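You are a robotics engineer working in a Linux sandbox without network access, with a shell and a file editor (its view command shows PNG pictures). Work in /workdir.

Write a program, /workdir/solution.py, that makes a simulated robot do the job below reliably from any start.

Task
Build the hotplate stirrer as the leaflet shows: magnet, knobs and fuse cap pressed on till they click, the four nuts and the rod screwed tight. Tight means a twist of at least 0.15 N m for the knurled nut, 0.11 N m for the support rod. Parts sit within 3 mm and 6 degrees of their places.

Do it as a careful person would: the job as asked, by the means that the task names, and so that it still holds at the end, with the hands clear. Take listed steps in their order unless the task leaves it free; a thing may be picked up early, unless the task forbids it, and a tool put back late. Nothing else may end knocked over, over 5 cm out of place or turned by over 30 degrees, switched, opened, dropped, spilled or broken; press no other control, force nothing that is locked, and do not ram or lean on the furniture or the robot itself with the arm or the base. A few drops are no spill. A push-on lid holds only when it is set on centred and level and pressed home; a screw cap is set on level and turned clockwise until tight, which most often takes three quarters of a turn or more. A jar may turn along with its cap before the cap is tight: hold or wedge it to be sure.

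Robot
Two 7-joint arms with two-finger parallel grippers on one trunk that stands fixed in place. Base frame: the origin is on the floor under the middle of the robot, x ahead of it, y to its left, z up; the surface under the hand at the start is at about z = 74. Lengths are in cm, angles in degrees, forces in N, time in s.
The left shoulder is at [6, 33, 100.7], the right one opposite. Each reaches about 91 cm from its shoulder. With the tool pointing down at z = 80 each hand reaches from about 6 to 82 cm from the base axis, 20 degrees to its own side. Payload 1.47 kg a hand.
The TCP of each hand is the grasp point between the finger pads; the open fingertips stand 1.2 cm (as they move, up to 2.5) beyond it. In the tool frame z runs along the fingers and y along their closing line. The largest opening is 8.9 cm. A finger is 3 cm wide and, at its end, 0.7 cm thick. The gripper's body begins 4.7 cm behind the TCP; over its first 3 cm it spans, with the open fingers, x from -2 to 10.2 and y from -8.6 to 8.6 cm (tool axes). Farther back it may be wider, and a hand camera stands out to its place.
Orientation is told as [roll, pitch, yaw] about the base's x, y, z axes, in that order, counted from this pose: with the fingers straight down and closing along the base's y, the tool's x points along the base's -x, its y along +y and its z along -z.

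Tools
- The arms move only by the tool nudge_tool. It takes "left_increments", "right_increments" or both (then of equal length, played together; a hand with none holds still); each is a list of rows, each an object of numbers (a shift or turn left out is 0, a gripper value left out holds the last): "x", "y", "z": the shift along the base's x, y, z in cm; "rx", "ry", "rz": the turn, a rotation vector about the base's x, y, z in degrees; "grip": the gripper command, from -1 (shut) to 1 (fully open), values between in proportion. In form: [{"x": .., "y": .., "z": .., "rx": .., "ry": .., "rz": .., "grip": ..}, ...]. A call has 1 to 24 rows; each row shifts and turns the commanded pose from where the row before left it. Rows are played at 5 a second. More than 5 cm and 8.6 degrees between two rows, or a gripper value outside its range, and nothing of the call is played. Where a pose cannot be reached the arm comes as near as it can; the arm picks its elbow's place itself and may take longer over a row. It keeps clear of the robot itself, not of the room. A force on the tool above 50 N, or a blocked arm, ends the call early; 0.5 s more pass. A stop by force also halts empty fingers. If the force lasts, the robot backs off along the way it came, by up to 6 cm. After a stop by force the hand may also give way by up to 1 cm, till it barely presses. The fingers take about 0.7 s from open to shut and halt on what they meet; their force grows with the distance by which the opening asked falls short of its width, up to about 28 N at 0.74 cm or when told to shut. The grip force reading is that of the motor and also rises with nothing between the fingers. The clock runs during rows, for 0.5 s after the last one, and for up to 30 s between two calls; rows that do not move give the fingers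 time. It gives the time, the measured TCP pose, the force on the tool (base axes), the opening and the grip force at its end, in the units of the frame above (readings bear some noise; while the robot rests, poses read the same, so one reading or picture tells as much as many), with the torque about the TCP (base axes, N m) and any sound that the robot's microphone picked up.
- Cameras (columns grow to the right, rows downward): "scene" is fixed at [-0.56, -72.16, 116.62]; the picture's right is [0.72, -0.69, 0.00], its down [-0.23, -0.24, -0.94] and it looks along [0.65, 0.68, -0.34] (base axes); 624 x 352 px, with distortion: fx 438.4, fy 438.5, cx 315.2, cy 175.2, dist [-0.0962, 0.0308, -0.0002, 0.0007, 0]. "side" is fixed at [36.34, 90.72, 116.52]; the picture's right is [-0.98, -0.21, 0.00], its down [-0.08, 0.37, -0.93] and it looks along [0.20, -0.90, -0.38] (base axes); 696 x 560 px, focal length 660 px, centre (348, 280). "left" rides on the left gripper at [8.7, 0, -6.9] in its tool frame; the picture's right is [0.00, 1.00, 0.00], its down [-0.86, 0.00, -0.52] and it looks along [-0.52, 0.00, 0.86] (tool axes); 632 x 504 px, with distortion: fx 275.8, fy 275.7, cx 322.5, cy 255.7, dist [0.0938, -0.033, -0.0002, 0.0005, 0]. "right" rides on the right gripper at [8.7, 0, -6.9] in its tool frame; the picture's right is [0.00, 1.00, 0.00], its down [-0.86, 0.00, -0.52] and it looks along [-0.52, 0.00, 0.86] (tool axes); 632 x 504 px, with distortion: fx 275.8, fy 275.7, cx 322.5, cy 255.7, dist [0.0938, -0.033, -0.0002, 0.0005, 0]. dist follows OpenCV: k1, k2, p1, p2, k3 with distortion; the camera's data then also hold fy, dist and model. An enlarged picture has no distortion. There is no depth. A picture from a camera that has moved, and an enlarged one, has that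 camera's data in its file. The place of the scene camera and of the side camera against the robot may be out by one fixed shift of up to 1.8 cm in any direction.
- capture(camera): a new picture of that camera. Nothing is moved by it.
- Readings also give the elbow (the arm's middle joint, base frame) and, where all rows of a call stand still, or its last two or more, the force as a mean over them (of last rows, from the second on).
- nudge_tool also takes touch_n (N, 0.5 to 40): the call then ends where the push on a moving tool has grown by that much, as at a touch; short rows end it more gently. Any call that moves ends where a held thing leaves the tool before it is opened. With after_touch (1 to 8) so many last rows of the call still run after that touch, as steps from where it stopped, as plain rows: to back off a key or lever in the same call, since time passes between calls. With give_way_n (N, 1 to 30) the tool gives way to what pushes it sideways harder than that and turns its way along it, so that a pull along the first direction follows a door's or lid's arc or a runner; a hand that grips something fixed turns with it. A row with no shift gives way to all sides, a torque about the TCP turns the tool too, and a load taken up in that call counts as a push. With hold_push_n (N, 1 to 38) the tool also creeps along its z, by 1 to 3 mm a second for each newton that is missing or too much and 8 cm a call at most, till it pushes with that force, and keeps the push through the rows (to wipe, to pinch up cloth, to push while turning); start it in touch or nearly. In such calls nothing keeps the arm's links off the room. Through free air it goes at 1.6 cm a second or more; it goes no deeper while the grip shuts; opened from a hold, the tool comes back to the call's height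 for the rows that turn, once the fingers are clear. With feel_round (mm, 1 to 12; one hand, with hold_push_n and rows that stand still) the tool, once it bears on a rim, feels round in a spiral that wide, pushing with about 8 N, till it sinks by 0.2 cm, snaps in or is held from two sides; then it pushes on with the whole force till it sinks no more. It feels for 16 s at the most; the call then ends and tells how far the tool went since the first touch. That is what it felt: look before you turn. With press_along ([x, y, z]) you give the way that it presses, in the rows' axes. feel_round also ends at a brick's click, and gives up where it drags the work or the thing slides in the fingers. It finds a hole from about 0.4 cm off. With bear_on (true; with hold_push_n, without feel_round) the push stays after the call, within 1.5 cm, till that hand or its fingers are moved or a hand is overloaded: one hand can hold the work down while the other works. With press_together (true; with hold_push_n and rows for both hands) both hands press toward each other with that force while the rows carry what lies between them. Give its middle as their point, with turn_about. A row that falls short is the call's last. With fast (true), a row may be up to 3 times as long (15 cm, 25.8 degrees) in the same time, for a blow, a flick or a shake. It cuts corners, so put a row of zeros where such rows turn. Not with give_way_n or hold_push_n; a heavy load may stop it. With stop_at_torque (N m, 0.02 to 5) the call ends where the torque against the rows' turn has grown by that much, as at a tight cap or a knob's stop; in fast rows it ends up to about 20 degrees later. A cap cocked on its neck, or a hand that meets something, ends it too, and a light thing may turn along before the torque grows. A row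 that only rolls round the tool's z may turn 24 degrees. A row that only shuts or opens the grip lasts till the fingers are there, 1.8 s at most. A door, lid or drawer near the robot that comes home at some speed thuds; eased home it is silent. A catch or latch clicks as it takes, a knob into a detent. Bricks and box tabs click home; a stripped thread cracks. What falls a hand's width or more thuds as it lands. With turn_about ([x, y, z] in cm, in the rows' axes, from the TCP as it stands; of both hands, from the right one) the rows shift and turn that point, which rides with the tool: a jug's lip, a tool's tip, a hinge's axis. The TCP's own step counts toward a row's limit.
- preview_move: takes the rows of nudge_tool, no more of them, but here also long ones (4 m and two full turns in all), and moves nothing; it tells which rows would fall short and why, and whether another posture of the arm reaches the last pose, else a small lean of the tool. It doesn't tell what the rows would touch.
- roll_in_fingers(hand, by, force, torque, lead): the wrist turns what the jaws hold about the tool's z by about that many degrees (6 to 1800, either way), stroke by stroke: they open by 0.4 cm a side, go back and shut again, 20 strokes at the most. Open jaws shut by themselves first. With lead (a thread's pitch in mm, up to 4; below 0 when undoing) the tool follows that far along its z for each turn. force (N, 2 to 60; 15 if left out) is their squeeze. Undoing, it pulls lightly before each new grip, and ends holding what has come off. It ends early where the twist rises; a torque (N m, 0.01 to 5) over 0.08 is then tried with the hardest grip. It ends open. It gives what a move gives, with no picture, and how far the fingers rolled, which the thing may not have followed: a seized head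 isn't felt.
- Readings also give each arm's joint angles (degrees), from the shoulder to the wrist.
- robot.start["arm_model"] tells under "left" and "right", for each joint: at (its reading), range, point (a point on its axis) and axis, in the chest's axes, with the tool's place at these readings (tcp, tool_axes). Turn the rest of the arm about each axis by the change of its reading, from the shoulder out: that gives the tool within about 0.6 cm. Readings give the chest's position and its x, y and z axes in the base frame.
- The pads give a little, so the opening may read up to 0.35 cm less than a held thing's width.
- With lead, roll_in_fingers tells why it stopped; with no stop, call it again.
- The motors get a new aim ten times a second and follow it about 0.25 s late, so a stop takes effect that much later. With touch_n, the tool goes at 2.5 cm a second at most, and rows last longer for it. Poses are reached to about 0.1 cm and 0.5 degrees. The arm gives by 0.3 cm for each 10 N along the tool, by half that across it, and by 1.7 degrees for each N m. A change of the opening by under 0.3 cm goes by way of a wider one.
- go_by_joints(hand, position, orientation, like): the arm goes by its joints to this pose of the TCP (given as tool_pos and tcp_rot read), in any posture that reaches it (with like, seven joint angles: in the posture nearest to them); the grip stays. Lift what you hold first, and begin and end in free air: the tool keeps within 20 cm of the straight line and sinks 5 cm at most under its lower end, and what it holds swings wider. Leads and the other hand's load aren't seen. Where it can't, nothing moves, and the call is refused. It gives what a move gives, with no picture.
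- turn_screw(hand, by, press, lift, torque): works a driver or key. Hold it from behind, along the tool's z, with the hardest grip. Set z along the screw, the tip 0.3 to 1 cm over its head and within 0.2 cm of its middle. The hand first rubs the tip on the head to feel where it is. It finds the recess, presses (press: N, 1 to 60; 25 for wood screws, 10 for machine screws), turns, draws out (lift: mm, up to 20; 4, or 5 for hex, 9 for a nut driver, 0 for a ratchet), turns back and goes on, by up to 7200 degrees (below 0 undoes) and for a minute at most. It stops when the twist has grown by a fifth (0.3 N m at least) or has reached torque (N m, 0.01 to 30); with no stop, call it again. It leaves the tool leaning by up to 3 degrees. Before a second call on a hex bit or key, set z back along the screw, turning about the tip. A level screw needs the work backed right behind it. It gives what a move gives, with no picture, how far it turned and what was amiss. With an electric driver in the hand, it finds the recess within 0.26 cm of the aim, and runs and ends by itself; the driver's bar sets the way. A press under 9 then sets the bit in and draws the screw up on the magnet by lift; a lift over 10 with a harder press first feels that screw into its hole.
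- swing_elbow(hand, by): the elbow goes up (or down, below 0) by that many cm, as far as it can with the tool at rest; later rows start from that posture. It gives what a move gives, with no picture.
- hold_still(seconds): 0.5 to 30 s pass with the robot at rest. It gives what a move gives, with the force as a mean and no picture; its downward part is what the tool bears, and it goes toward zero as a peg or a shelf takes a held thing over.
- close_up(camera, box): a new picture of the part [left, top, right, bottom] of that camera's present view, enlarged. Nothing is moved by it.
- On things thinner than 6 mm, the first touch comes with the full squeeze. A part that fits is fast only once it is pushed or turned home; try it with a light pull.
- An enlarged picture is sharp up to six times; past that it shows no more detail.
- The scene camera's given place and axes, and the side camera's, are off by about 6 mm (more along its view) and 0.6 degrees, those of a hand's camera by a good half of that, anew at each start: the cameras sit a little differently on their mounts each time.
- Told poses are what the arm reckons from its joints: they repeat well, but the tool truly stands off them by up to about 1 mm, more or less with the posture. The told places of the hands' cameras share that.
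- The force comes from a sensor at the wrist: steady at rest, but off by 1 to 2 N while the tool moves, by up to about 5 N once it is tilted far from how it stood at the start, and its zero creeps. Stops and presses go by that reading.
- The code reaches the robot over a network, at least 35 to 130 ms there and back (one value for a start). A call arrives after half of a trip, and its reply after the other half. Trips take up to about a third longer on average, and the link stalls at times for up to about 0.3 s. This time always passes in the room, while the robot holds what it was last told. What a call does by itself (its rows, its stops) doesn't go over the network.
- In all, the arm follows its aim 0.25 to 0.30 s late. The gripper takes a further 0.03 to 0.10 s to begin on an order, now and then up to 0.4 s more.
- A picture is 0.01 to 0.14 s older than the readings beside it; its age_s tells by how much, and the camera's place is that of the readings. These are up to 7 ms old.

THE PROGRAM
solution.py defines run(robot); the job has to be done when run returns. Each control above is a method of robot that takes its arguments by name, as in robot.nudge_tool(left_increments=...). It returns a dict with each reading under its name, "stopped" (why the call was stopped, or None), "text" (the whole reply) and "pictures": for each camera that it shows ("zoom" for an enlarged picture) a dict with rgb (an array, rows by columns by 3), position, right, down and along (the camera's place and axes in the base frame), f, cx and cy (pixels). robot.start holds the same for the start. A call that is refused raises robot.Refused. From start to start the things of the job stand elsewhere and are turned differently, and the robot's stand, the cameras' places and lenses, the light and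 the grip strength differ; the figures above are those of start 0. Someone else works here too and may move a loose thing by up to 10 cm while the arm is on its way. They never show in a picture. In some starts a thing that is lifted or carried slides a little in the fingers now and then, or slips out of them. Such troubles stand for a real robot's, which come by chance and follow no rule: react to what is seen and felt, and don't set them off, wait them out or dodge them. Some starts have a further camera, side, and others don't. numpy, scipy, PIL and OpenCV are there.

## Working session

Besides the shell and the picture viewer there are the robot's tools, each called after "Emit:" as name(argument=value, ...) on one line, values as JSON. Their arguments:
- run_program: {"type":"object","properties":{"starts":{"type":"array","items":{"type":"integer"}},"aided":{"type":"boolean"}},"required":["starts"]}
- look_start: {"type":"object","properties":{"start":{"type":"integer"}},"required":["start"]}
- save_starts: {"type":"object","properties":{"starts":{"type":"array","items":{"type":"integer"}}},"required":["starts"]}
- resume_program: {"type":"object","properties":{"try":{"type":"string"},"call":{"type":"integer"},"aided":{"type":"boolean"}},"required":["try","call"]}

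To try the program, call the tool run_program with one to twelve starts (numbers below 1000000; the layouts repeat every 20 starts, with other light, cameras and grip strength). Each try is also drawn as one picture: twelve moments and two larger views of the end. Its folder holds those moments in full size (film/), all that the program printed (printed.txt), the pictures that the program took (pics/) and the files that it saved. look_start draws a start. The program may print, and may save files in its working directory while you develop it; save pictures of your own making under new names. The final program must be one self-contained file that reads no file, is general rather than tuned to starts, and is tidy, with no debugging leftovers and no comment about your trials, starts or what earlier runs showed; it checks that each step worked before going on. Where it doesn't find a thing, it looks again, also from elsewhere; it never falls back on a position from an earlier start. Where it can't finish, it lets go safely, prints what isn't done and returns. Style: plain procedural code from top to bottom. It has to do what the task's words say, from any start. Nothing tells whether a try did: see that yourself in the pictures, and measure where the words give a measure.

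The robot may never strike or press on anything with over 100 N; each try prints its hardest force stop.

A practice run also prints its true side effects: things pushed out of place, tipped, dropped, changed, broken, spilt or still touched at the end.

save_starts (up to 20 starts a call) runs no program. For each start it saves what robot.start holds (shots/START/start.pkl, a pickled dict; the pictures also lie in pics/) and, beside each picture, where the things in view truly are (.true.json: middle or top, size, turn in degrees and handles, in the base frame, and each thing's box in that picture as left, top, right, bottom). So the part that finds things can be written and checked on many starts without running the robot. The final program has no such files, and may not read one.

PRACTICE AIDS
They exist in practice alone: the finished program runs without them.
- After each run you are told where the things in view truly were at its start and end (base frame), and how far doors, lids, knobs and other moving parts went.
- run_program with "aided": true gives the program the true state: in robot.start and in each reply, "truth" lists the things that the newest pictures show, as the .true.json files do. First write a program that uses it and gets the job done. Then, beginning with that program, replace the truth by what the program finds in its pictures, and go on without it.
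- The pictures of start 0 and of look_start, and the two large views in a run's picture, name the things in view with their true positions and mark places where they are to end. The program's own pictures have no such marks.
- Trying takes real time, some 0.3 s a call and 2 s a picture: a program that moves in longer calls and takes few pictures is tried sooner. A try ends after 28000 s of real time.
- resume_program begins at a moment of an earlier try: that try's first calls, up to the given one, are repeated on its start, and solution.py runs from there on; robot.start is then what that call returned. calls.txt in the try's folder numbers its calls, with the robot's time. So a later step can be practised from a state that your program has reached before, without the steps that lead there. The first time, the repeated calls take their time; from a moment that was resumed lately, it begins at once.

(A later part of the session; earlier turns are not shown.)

```bash
cd /workdir; wc -l src/*; cat mk.sh
```

```text
   11 src/00_head.py
   95 src/10_shapes.py
  267 src/20_fit.py
  260 src/30_find.py
   98 src/40_room.py
  225 src/50_move.py
  159 src/60_plan.py
  210 src/70_handle.py
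  131 src/80_top.py
  133 src/85_screw.py
  191 src/90_job.py
 1780 total
#!/bin/bash
# usage: [CAP=secs] [X=extra.py] mk.sh 'python expr of steps' [resume.pkl]   (dev build)   |   mk.sh final
cd /workdir
if [ "$1" = final ]; then cat src/*.py > solution.py; else
{ cat src/*.py dev_shim.py; echo "RESUME = '$2'"; echo "CAP = ${CAP:-2300}"; echo "def pick_steps(robot, S):"; echo "    return $1"; [ -n "$X" ] && cat $X; } > solution.py; fi
python3 -m py_compile solution.py && python3 -m pyflakes solution.py 2>/dev/null; wc -l solution.py
```

```bash
cd /workdir; cat src/00_head* src/10_shapes* src/20_fit*
```

```text
"""Builds the hotplate stirrer from its leaflet, guided by the two hand cameras and the wrist force.

Lengths are in cm and angles in degrees. A pose is a 4 x 4 matrix in the base frame.
"""
import re
from itertools import product

import cv2
import numpy as np
from scipy.spatial.transform import Rotation


# ---------------------------------------------------------------- shapes
# A shape stands on its origin, with z up. Its edges are rings (x, y, radius, z), frames (x0, x1, y0, y1, z, corner),
# lines (two ends) and the sides of its posts. Its solids are posts (x, y, radius, z0, z1) and blocks (x0 ... z1).
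# step is the spacing of the points along its edges, rough how far the real edges may stray from them.
# The x of the housing, the board and the panel points to the stirrer's rear.

TABLE = 74.0
MAT = 0.6
HOLES = [(5.0, 5.0), (5.0, -5.0), (-5.0, 5.0), (-5.0, -5.0)]
STUDS = [(2.11 + x, y) for x, y in HOLES]
# The gripper's body, the box on its back and its camera, in the tool frame.
HAND_BLOCKS = [(-2, 2.2, -4.6, 4.6, -7.7, -4.7), (-3, 3, -4.6, 4.6, -14, -7.7), (-5, -3, -2.5, 2.5, -11.5, -7.3),
               (3, 6, -2, 2, -10.5, -7.5), (6, 10.2, -2.3, 2.3, -10, -5.9)]
SHAPES = {
    'hand': dict(blocks=HAND_BLOCKS + [(-1.6, 1.6, -3.8, 3.8, -3, 2.6), (-1.3, 1.3, -5.5, 5.5, -6.5, -2.4)],
                 posts=[(0, 0, 5.2, -30, -14)]),
    'housing': dict(
        step=0.5, rough=0.04,
        frames=[(-12.86, 12.86, -7.76, 7.76, 5.75, 1.4), (-4.93, 9.49, -7.32, 7.32, 5.75, 0.9),
                (-12.33, -5.48, -7.32, 7.32, 5.75, 0.9)],
        rings=[(2.11, 0, 2.58, 2.29), (2.11, 0, 2.28, 2.29), (11.31, 5, 1.19, 7.1), (11.31, 5, 0.41, 7.1)]
        + [(x, y, 0.24, 9.32) for x, y in STUDS],
        posts=[(x, y, 0.3, 5.8, 9.3) for x, y in STUDS] + [(x, y, 0.88, 1.5, 5.8) for x, y in STUDS]
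        + [(11.31, 5, 1.19, 5.8, 7.1), (11.31, -5, 1.07, 5.8, 7.3), (11.31, -5, 0.6, 7.3, 8.0)],
        blocks=[(-12.4, 12.4, 7.32, 7.76, 0, 5.72), (-12.4, 12.4, -7.76, -7.32, 0, 5.72),
                (-12.86, -12.33, -7.3, 7.3, 0, 5.72), (9.49, 12.86, -7.3, 7.3, 0, 5.72),
                (-5.48, -4.93, -7.3, 7.3, 0, 5.72), (-12.4, 12.4, -7.3, 7.3, 0, 1.4)]),
    'spacer': dict(
        step=0.12, rough=0.025, posts=[(0, 0, 0.8, 0, 2.0)],
        rings=[(0, 0, 0.8, 0.08), (0, 0, 0.78, 1.96), (0, 0, 0.35, 0.07), (0, 0, 0.35, 1.93)]),
    'nut': dict(
        step=0.12, rough=0.05, posts=[(0, 0, 1.08, 0, 1.0)],
        rings=[(0, 0, 1.03, 0.04), (0, 0, 1.03, 0.96), (0, 0, 0.33, 0.02), (0, 0, 0.33, 0.98)]),
    'red knob': dict(step=0.12, rough=0.07, posts=[(0, 0, 1.47, 0, 1.78)], rings=[(0, 0, 1.43, 0), (0, 0, 1.46, 1.75)]),
    'cap': dict(step=0.1, rough=0.06, posts=[(0, 0, 1.03, 0, 2.0)], rings=[(0, 0, 1.0, 0), (0, 0, 1.02, 1.97)]),
    'magnet': dict(
        step=0.2, rough=0.03, posts=[(0, 0, 2.39, 0, 1.0)],
        rings=[(0, 0, 2.39, 0), (0, 0, 2.39, 1.0), (0, 0, 1.08, 1.0), (0, 0, 0.42, 1.0)]),
    'motor': dict(
        step=0.2, rough=0.03, posts=[(0, 0, 2.19, 0, 2.85), (0, 0, 0.25, 3.1, 4.1)],
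        rings=[(0, 0, 2.19, z) for z in (0.2, 0.79, 2.18, 2.82)] + [(0, 0, 1.99, 3.03), (0, 0, 0.61, 3.11)]),
    'fuse': dict(step=0.06, rough=0.02, posts=[(0, 0, 0.31, 1.2, 3.15)], rings=[(0, 0, 0.24, 3.2), (0, 0, 0.31, 2.54)]),
    'rod': dict(
        step=0.3, rough=0.03, posts=[(0, 0, 0.5, 2.9, 21.1), (0, 0, 1.1, 1.3, 2.85)],
        rings=[(0, 0, 0.41, 21.2), (0, 0, 1.06, 2.9), (0, 0, 1.1, 1.3)]),
    'board': dict(
        step=0.3, rough=0.035,
        frames=[(-2.8, 2.8, -6.5, 6.5, 0.16, 0.4), (-0.885, 0.885, -1.78, 1.78, 1.98, 0.1), (1.55, 2.4, 2.2, 3.4, 1.0, 0.05)]
        + [(-1.29, 0.09, y - 0.69, y + 0.69, 1.15, 0.1) for y in (-4.62, 4.62)],
        rings=[(1.8, -5.57, 0.25, 0.16), (1.8, 5.57, 0.25, 0.16)],
        posts=[(-0.6, -4.62, 0.29, 1.15, 3.77), (-0.6, 4.62, 0.29, 1.15, 3.77)],
        blocks=[(-2.8, 2.8, -6.5, 6.5, 0, 0.16), (-0.885, 0.885, -1.78, 1.78, 0.1, 1.98), (1.55, 2.4, 2.2, 3.4, 0.1, 1.0),
                (-1.29, 0.09, -5.31, -3.93, 0.1, 1.15), (-1.29, 0.09, 3.93, 5.31, 0.1, 1.15)]),
    'panel': dict(
        step=0.3, rough=0.035, frames=[(-3.8, 3.8, -7.59, 7.59, 0.33, 0.9), (-1.4, 1.13, -2.09, 2.09, 1.25, 0.2)],
        rings=[(-0.68, y, radius, 0.33) for y in (-4.6, 4.6) for radius in (1.76, 2.24)],
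        blocks=[(-3.8, 3.8, -7.59, 7.59, 0, 0.33), (-1.3, 1.1, -2.09, 2.09, 0.3, 1.25)]),
    'shield': dict(
        step=0.4, rough=0.04, frames=[(-6.6, 6.6, -6.6, 6.6, 0.94, 0.3), (-6.6, 6.6, -6.6, 6.6, 0, 0.3)],
        rings=[(x, y, 0.36, 0.13) for x, y in HOLES],
        blocks=[(-6.6, 6.6, -6.6, 6.6, 0, 0.13), (-6.6, -6.45, -6.6, 6.6, 0, 0.94), (6.45, 6.6, -6.6, 6.6, 0, 0.94),
                (-6.6, 6.6, -6.6, -6.45, 0, 0.94), (-6.6, 6.6, 6.45, 6.6, 0, 0.94)]),
    'heater': dict(
        step=0.4, rough=0.04, frames=[(-6.3, 6.3, -6.3, 6.3, 0.34, 0.7)],
        rings=[(x, y, 0.366, 0.34) for x, y in HOLES] + [(0, 0, 0.99, 1.5), (0, 0, 4.19, 0.87), (0, 0, 2.56, 0.93)],
        posts=[(0, 0, 0.99, 0.34, 1.5)], blocks=[(-6.3, 6.3, -6.3, 6.3, 0, 0.34)]),
    'top': dict(
        step=0.4, rough=0.05, frames=[(-6.79, 6.79, -6.79, 6.79, 2.3, 1.0), (-6.8, 6.8, -6.8, 6.8, 0, 1.0)],
        blocks=[(-6.8, 6.8, -6.8, 6.8, 0, 2.3)]),
    'parts mat': dict(
        step=0.7, rough=0.08,
        frames=[(-16.5, 16.5, -16.5, 16.5, MAT, 1.2), (0.7, 3.7, -12.1, -3.1, 1.4, 0.1), (9.6, 13.6, -11.1, -4.1, 1.4, 0.1)],
        posts=[(-4.9, y, 0.25, MAT, 1.3) for y in (11.9, 5.9, -0.1, -6.1)],
        blocks=[(-16.5, 16.5, -16.5, 16.5, 0, MAT), (0.7, 3.7, -12.1, -3.1, 0, 1.4), (9.6, 13.6, -11.1, -4.1, 0, 1.4)]),
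    'plates mat': dict(
        step=0.7, rough=0.08, frames=[(-16.5, 16.5, -16.5, 16.5, MAT, 1.2)],
        posts=[(-4, -4.5, 0.77, MAT, 1.76), (-5.8, -12.5, 1.28, MAT, 1.9)],
        blocks=[(-16.5, 16.5, -16.5, 16.5, 0, MAT), (-12, -5, 5, 12, 0, 2.2), (5, 12, 5, 12, 0, 2.2), (5, 12, -12, -5, 0, 4.1)]),
    'tray': dict(step=0.7, rough=0.1, frames=[(-21.3, 21.3, -7, 7, MAT, 1.2)], blocks=[(-21.3, 21.3, -7, 7, 0, 2.2)]),
    'leaflet': dict(
        step=0.7, rough=0.1, lines=[(0, -21, 0.3, 0, 21, 0.3), (0, -21, 0.3, 15.4, -21, 28), (0, 21, 0.3, 15.4, 21, 28)],
        blocks=[(1.3 * i, 19, -21, 21, 0, 2.4 * (i + 1)) for i in range(13)]),
}
SHAPES['blue knob'] = SHAPES['red knob']


def bounds_of(shape):
    """The block that holds all the solids of a shape."""
    solids = np.array(shape.get('blocks', []) + [(x - r, x + r, y - r, y + r, z0, z1) for x, y, r, z0, z1 in shape.get('posts', [])])
    return np.where([1, 0, 1, 0, 1, 0], solids.min(0), solids.max(0))


BOUNDS = {kind: bounds_of(shape) for kind, shape in SHAPES.items()}


# ---------------------------------------------------------------- poses

def turn(vector):
    """Rotation matrix of a rotation vector."""
    return Rotation.from_rotvec(np.array(vector, float), degrees=True).as_matrix()


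def turn_vector(matrix):
    return Rotation.from_matrix(matrix).as_rotvec(degrees=True)


def pose_of(position, axes=np.eye(3)):
    pose = np.eye(4)
    pose[:3, :3], pose[:3, 3] = axes, position
    return pose


def flat_pose(x, y, z, yaw=0.0):
    return pose_of([x, y, z], turn([0, 0, yaw]))


def shifted(pose, shift):
    return pose_of(pose[:3, 3] + shift, pose[:3, :3])


def carry(pose, points):
    """Points given in the frame of a pose, in the base frame."""
    return np.asarray(points, float) @ pose[:3, :3].T + pose[:3, 3]


def local(pose, points):
    """Points of the base frame, in the frame of a pose."""
    return (np.asarray(points, float) - pose[:3, 3]) @ pose[:3, :3]


def heading(vector):
    return np.degrees(np.arctan2(vector[1], vector[0]))


def direction(angle):
    return np.array([np.cos(np.radians(angle)), np.sin(np.radians(angle)), 0.0])


def tilt_of(pose):
    return np.degrees(np.arccos(np.clip(pose[2, 2], -1, 1)))


def wrapped(angle, period=360.0):
    return (angle + period / 2) % period - period / 2


def gap(a, b):
    """Distance of two points, seen from above."""
    return np.hypot(a[0] - b[0], a[1] - b[1])


def middle_of(kind, pose):
    return carry(pose, [0, 0, BOUNDS[kind][5] / 2])


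def centred(kind, middle, axes):
    """The pose of a thing with these axes whose middle is at the given point."""
    return pose_of(middle - axes[:, 2] * BOUNDS[kind][5] / 2, axes)


def upright_along(axis):
    """Axes with z along the given one and y level."""
    return turn([0, 0, heading(axis)]) @ turn([0, np.degrees(np.arccos(np.clip(axis[2], -1, 1))), 0])


# ---------------------------------------------------------------- fitting shapes to pictures

def make_view(picture, mount_error=np.eye(4)):
    """A picture with its camera's pose, corrected by how the camera really sits."""
    told = pose_of(picture['position'], np.column_stack([picture['right'], picture['down'], picture['along']]))
    told[:3, :3] = Rotation.from_matrix(told[:3, :3]).as_matrix()
    rgb = np.asarray(picture['rgb'], np.uint8)
    lab = cv2.cvtColor(rgb.astype(np.float32) / 255, cv2.COLOR_RGB2Lab) * np.float32([1, 1.3, 1.3])
    return dict(camera=told @ mount_error, f=picture['f'], centre=np.array([picture['cx'], picture['cy']]),
                rgb=rgb, lab=cv2.GaussianBlur(lab, (0, 0), 1.0), hidden_by=[])


def project(view, points):
    """Pixels of points, and the pixels that a cm spans there."""
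    seen = local(view['camera'], points)
    scale = view['f'] / np.maximum(seen[..., 2], 1.0)
    return seen[..., :2] * scale[..., None] + view['centre'], scale


def on_level(view, pixels, z):
    """Where the rays through pixels meet the level z."""
    flat = (np.asarray(pixels, float) - view['centre']) / view['f']
    rays = np.concatenate([flat, np.ones_like(flat[..., :1])], -1) @ view['camera'][:3, :3].T
    eye = view['camera'][:3, 3]
    return eye + rays * ((z - eye[2]) / np.minimum(rays[..., 2:], -1e-3))


def sample(image, pixels):
    """Image values at a two-dimensional array of pixels."""
    return cv2.remap(image, pixels.astype(np.float32), None, cv2.INTER_LINEAR, borderMode=cv2.BORDER_REPLICATE)


def in_picture(view, pixels, border=3):
    rows, columns = view['rgb'].shape[:2]
    return ((pixels > border) & (pixels < [columns - 1 - border, rows - 1 - border])).all(-1)


def behind(shape, pose, points, eye, margin):
    """Which points the solids of a shape, grown by a margin, hide from the eye."""
    start = local(pose, points)
    ray = local(pose, eye) - start + 1e-9
    length = np.linalg.norm(ray, axis=1)
    hidden = np.zeros(len(start), bool)
    for x0, x1, y0, y1, z0, z1 in shape.get('blocks', ()):
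        a = (np.array([x0, y0, z0]) - margin - start) / ray
        b = (np.array([x1, y1, z1]) + margin - start) / ray
        enter = np.maximum(np.minimum(a, b).max(1), 0.3 / length)
        hidden |= enter < np.minimum(np.maximum(a, b).min(1), 1)
    for x, y, radius, z0, z1 in shape.get('posts', ()):
        off = start[:, :2] - [x, y]
        square = (ray[:, :2] ** 2).sum(1)
        middle = -(off * ray[:, :2]).sum(1) / square
        half = np.sqrt(np.maximum(middle ** 2 - ((off ** 2).sum(1) - (radius + margin) ** 2) / square, 0))
        a, b = (z0 - margin - start[:, 2]) / ray[:, 2], (z1 + margin - start[:, 2]) / ray[:, 2]
        enter = np.maximum(np.maximum(middle - half, np.minimum(a, b)), 0.3 / length)
        hidden |= enter < np.minimum(np.minimum(middle + half, np.maximum(a, b)), 1)
    return hidden


def outline(shape, eye):
    """Points and tangents along all the edges of a shape, for an eye given in the shape's frame."""
    step = shape['step']
    lines = [(np.array(line[:3], float), np.array(line[3:], float)) for line in shape.get('lines', ())]
    points, tangents = [], []
    for x, y, radius, z in shape.get('rings', ()):
        angle = np.linspace(0, 2 * np.pi, max(16, int(6.3 * radius / step)), endpoint=False)
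        points.append(np.column_stack([x + radius * np.cos(angle), y + radius * np.sin(angle), 0 * angle + z]))
        tangents.append(np.column_stack([-np.sin(angle), np.cos(angle), 0 * angle]))
    for x0, x1, y0, y1, z, corner in shape.get('frames', ()):
        lines += [(np.array([x0 + corner, y, z]), np.array([x1 - corner, y, z])) for y in (y0, y1)]
        lines += [(np.array([x, y0 + corner, z]), np.array([x, y1 - corner, z])) for x in (x0, x1)]
    for x, y, radius, z0, z1 in shape.get('posts', ()):
        toward = eye[:2] - [x, y]
        spread = np.degrees(np.arccos(min(1.0, radius / (np.hypot(*toward) + 1e-6))))
        for side in (-1, 1):
            foot = np.array([x, y, 0]) + radius * direction(heading(toward) + side * spread)
            lines.append((foot + [0, 0, z0], foot + [0, 0, z1]))
    for a, b in lines:
        count = max(3, int(np.linalg.norm(b - a) / step))
        points.append(a + np.outer((np.arange(count) + 0.5) / count, b - a))
        tangents.append(np.tile((b - a) / np.linalg.norm(b - a), (count, 1)))
    return np.concatenate(points), np.concatenate(tangents)


def visible_edges(view, shape, pose):
    """The edge points of a shape that a view can show, in the base frame, with their normals in the picture."""
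    eye = view['camera'][:3, 3]
    points, tangents = outline(shape, local(pose, eye))
    points, tangents = carry(pose, points), tangents @ pose[:3, :3].T
    pixels = project(view, points)[0]
    shown = in_picture(view, pixels) & ~behind(shape, pose, points, eye, -0.03)
    for other, other_pose in view['hidden_by']:
        shown &= ~behind(other, other_pose, points, eye, 0.1)
    along = project(view, points + 0.01 * tangents)[0] - pixels
    normals = along[:, ::-1] * [1, -1] / (np.linalg.norm(along, axis=1, keepdims=True) + 1e-12)
    return points[shown], normals[shown], shown


def nearest_edges(view, points, normals, reach):
    """For each point, how far along its normal the likeliest edge lies (cm), and how clear that edge is (0 to 1)."""
    pixels, scale = project(view, points)
    half = int(np.clip(2 * reach * np.median(scale), 3, 60))
    steps = np.arange(-half - 1, half + 2)
    line = pixels[:, None] + steps[:, None] * normals[:, None]
    across = 1.5 * normals[:, None, ::-1] * [1, -1]
    profile = (sample(view['lab'], line - across) + sample(view['lab'], line) + sample(view['lab'], line + across)) / 3
    slope = np.linalg.norm(profile[:, 2:] - profile[:, :-2], axis=2) / 2
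    before, here, after = slope[:, :-2], slope[:, 1:-1], slope[:, 2:]
    nearness = np.exp(-0.5 * (steps[2:-2] / np.maximum(reach * scale, 1.5)[:, None]) ** 2)
    merit = np.where((here >= before) & (here > after), here / (here + 1.5) * nearness, 0)
    pick = np.arange(len(points)), merit.argmax(1)
    bend = np.maximum(2 * here[pick] - before[pick] - after[pick], 1e-6)
    offset = steps[2:-2][pick[1]] + np.clip((after[pick] - before[pick]) / (2 * bend), -0.5, 0.5)
    clear = np.clip((here[pick] - 0.25) / 0.6, 0, 1) * (merit[pick] > 0)
    return offset / scale, clear


def fit(views, shape, guess, slack, reach=0.3, axes=np.eye(3)):
    """Moves a shape onto the edges in the views. Gives its pose, and the share of its edges that were found.

    slack tells how far the pose may be off the guess: three shifts and three turns, along the given axes.
    """
    pose = guess.copy()
    frame = np.kron(np.eye(2), axes.T)
    stiffness = frame.T @ np.diag(1 / np.r_[slack[:3], np.radians(slack[3:])] ** 2) @ frame
    found = []
    for width in np.r_[np.geomspace(reach, shape['rough'], 7), [shape['rough']] * 2]:
        strain = np.r_[pose[:3, 3] - guess[:3, 3], np.radians(turn_vector(pose[:3, :3] @ guess[:3, :3].T))]
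        matrix, vector, found = stiffness.copy(), -stiffness @ strain, []
        for view in views:
            points, normals, _ = visible_edges(view, shape, pose)
            if len(points) < 6:
                continue
            offset, clear = nearest_edges(view, points, normals, width)
            seen = local(view['camera'], points)
            push = np.column_stack([normals, -(normals * seen[:, :2]).sum(1) / seen[:, 2]]) @ view['camera'][:3, :3].T
            rows = np.column_stack([push, np.cross(points - pose[:3, 3], push)])
            grain = max(shape['rough'], 0.8 / np.median(project(view, points)[1]))
            weight = clear / (1 + (offset / max(width, grain)) ** 2) ** 2 / (1.5 * grain) ** 2
            matrix += rows.T @ (rows * weight[:, None])
            vector += rows.T @ (weight * offset)
            found += list(clear * (np.abs(offset) < 1.3 * grain))
        step = np.linalg.solve(matrix, vector)
        pose = pose_of(pose[:3, 3] + step[:3], turn(np.degrees(step[3:])) @ pose[:3, :3])
    return pose, (np.mean(found) if len(found) >= 15 else 0.0)


def edge_field(view, blur):
    """The direction of the edges at each pixel, as a doubled angle, smeared over some pixels."""
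    lab = cv2.GaussianBlur(view['lab'], (0, 0), max(0.5, blur / 3))
    dx, dy = cv2.Sobel(lab, -1, 1, 0, scale=0.125), cv2.Sobel(lab, -1, 0, 1, scale=0.125)
    xx, yy, xy = (dx * dx).sum(2), (dy * dy).sum(2), (dx * dy).sum(2)
    field = np.dstack([xx - yy, 2 * xy]) / (xx + yy + 0.5)[..., None]
    return cv2.GaussianBlur(field, (0, 0), blur)


def scan(view, shape, guesses, span, step):
    """Slides each guess over a level grid; gives the best place of each as (score, pose)."""
    scale = project(view, guesses[0][:3, 3])[1]
    field = edge_field(view, max(0.7, 0.5 * step * scale))
    ticks = np.arange(-span, span + step / 2, step)
    shifts = np.array([[x, y, 0] for x in ticks for y in ticks])
    results = []
    for guess in guesses:
        points, normals, _ = visible_edges(view, shape, guess)
        if len(points) < 10:
            results.append((0.0, guess))
            continue
        few = slice(None, None, 1 + len(points) // 200)
        points, normals = points[few], normals[few]
        pixels = project(view, points + shifts[:, None])[0]
        doubled = np.column_stack([normals[:, 0] ** 2 - normals[:, 1] ** 2, 2 * normals[:, 0] * normals[:, 1]])
        scores = ((sample(field, pixels) * doubled).sum(2) * in_picture(view, pixels)).mean(1)
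        results.append((scores.max(), shifted(guess, shifts[scores.argmax()])))
    return results


def best_of(results, count):
    """The poses of the best few (score, pose) pairs."""
    return [pose for _, pose in sorted(results, key=lambda result: -result[0])[:count]]


def scan_together(views, shape, guesses, span, step):
    """Scans every view, and sets each guess where the rays to its best places meet."""
    middle = np.array([0, 0, bounds_of(shape)[5] / 2])
    results = []
    for guess, found in zip(guesses, zip(*[scan(view, shape, guesses, span, step) for view in views])):
        matrix = np.diag([0, 0, 0.002])
        vector = matrix @ carry(guess, middle)
        for view, (_, pose) in zip(views, found):
            ray = carry(pose, middle) - view['camera'][:3, 3]
            across = np.eye(3) - np.outer(ray, ray) / (ray @ ray)
            matrix, vector = matrix + across, vector + across @ carry(pose, middle)
        shift = np.linalg.solve(matrix, vector) - carry(guess, middle)
        results.append((np.mean([score for score, _ in found]), shifted(guess, shift)))
    return results
```

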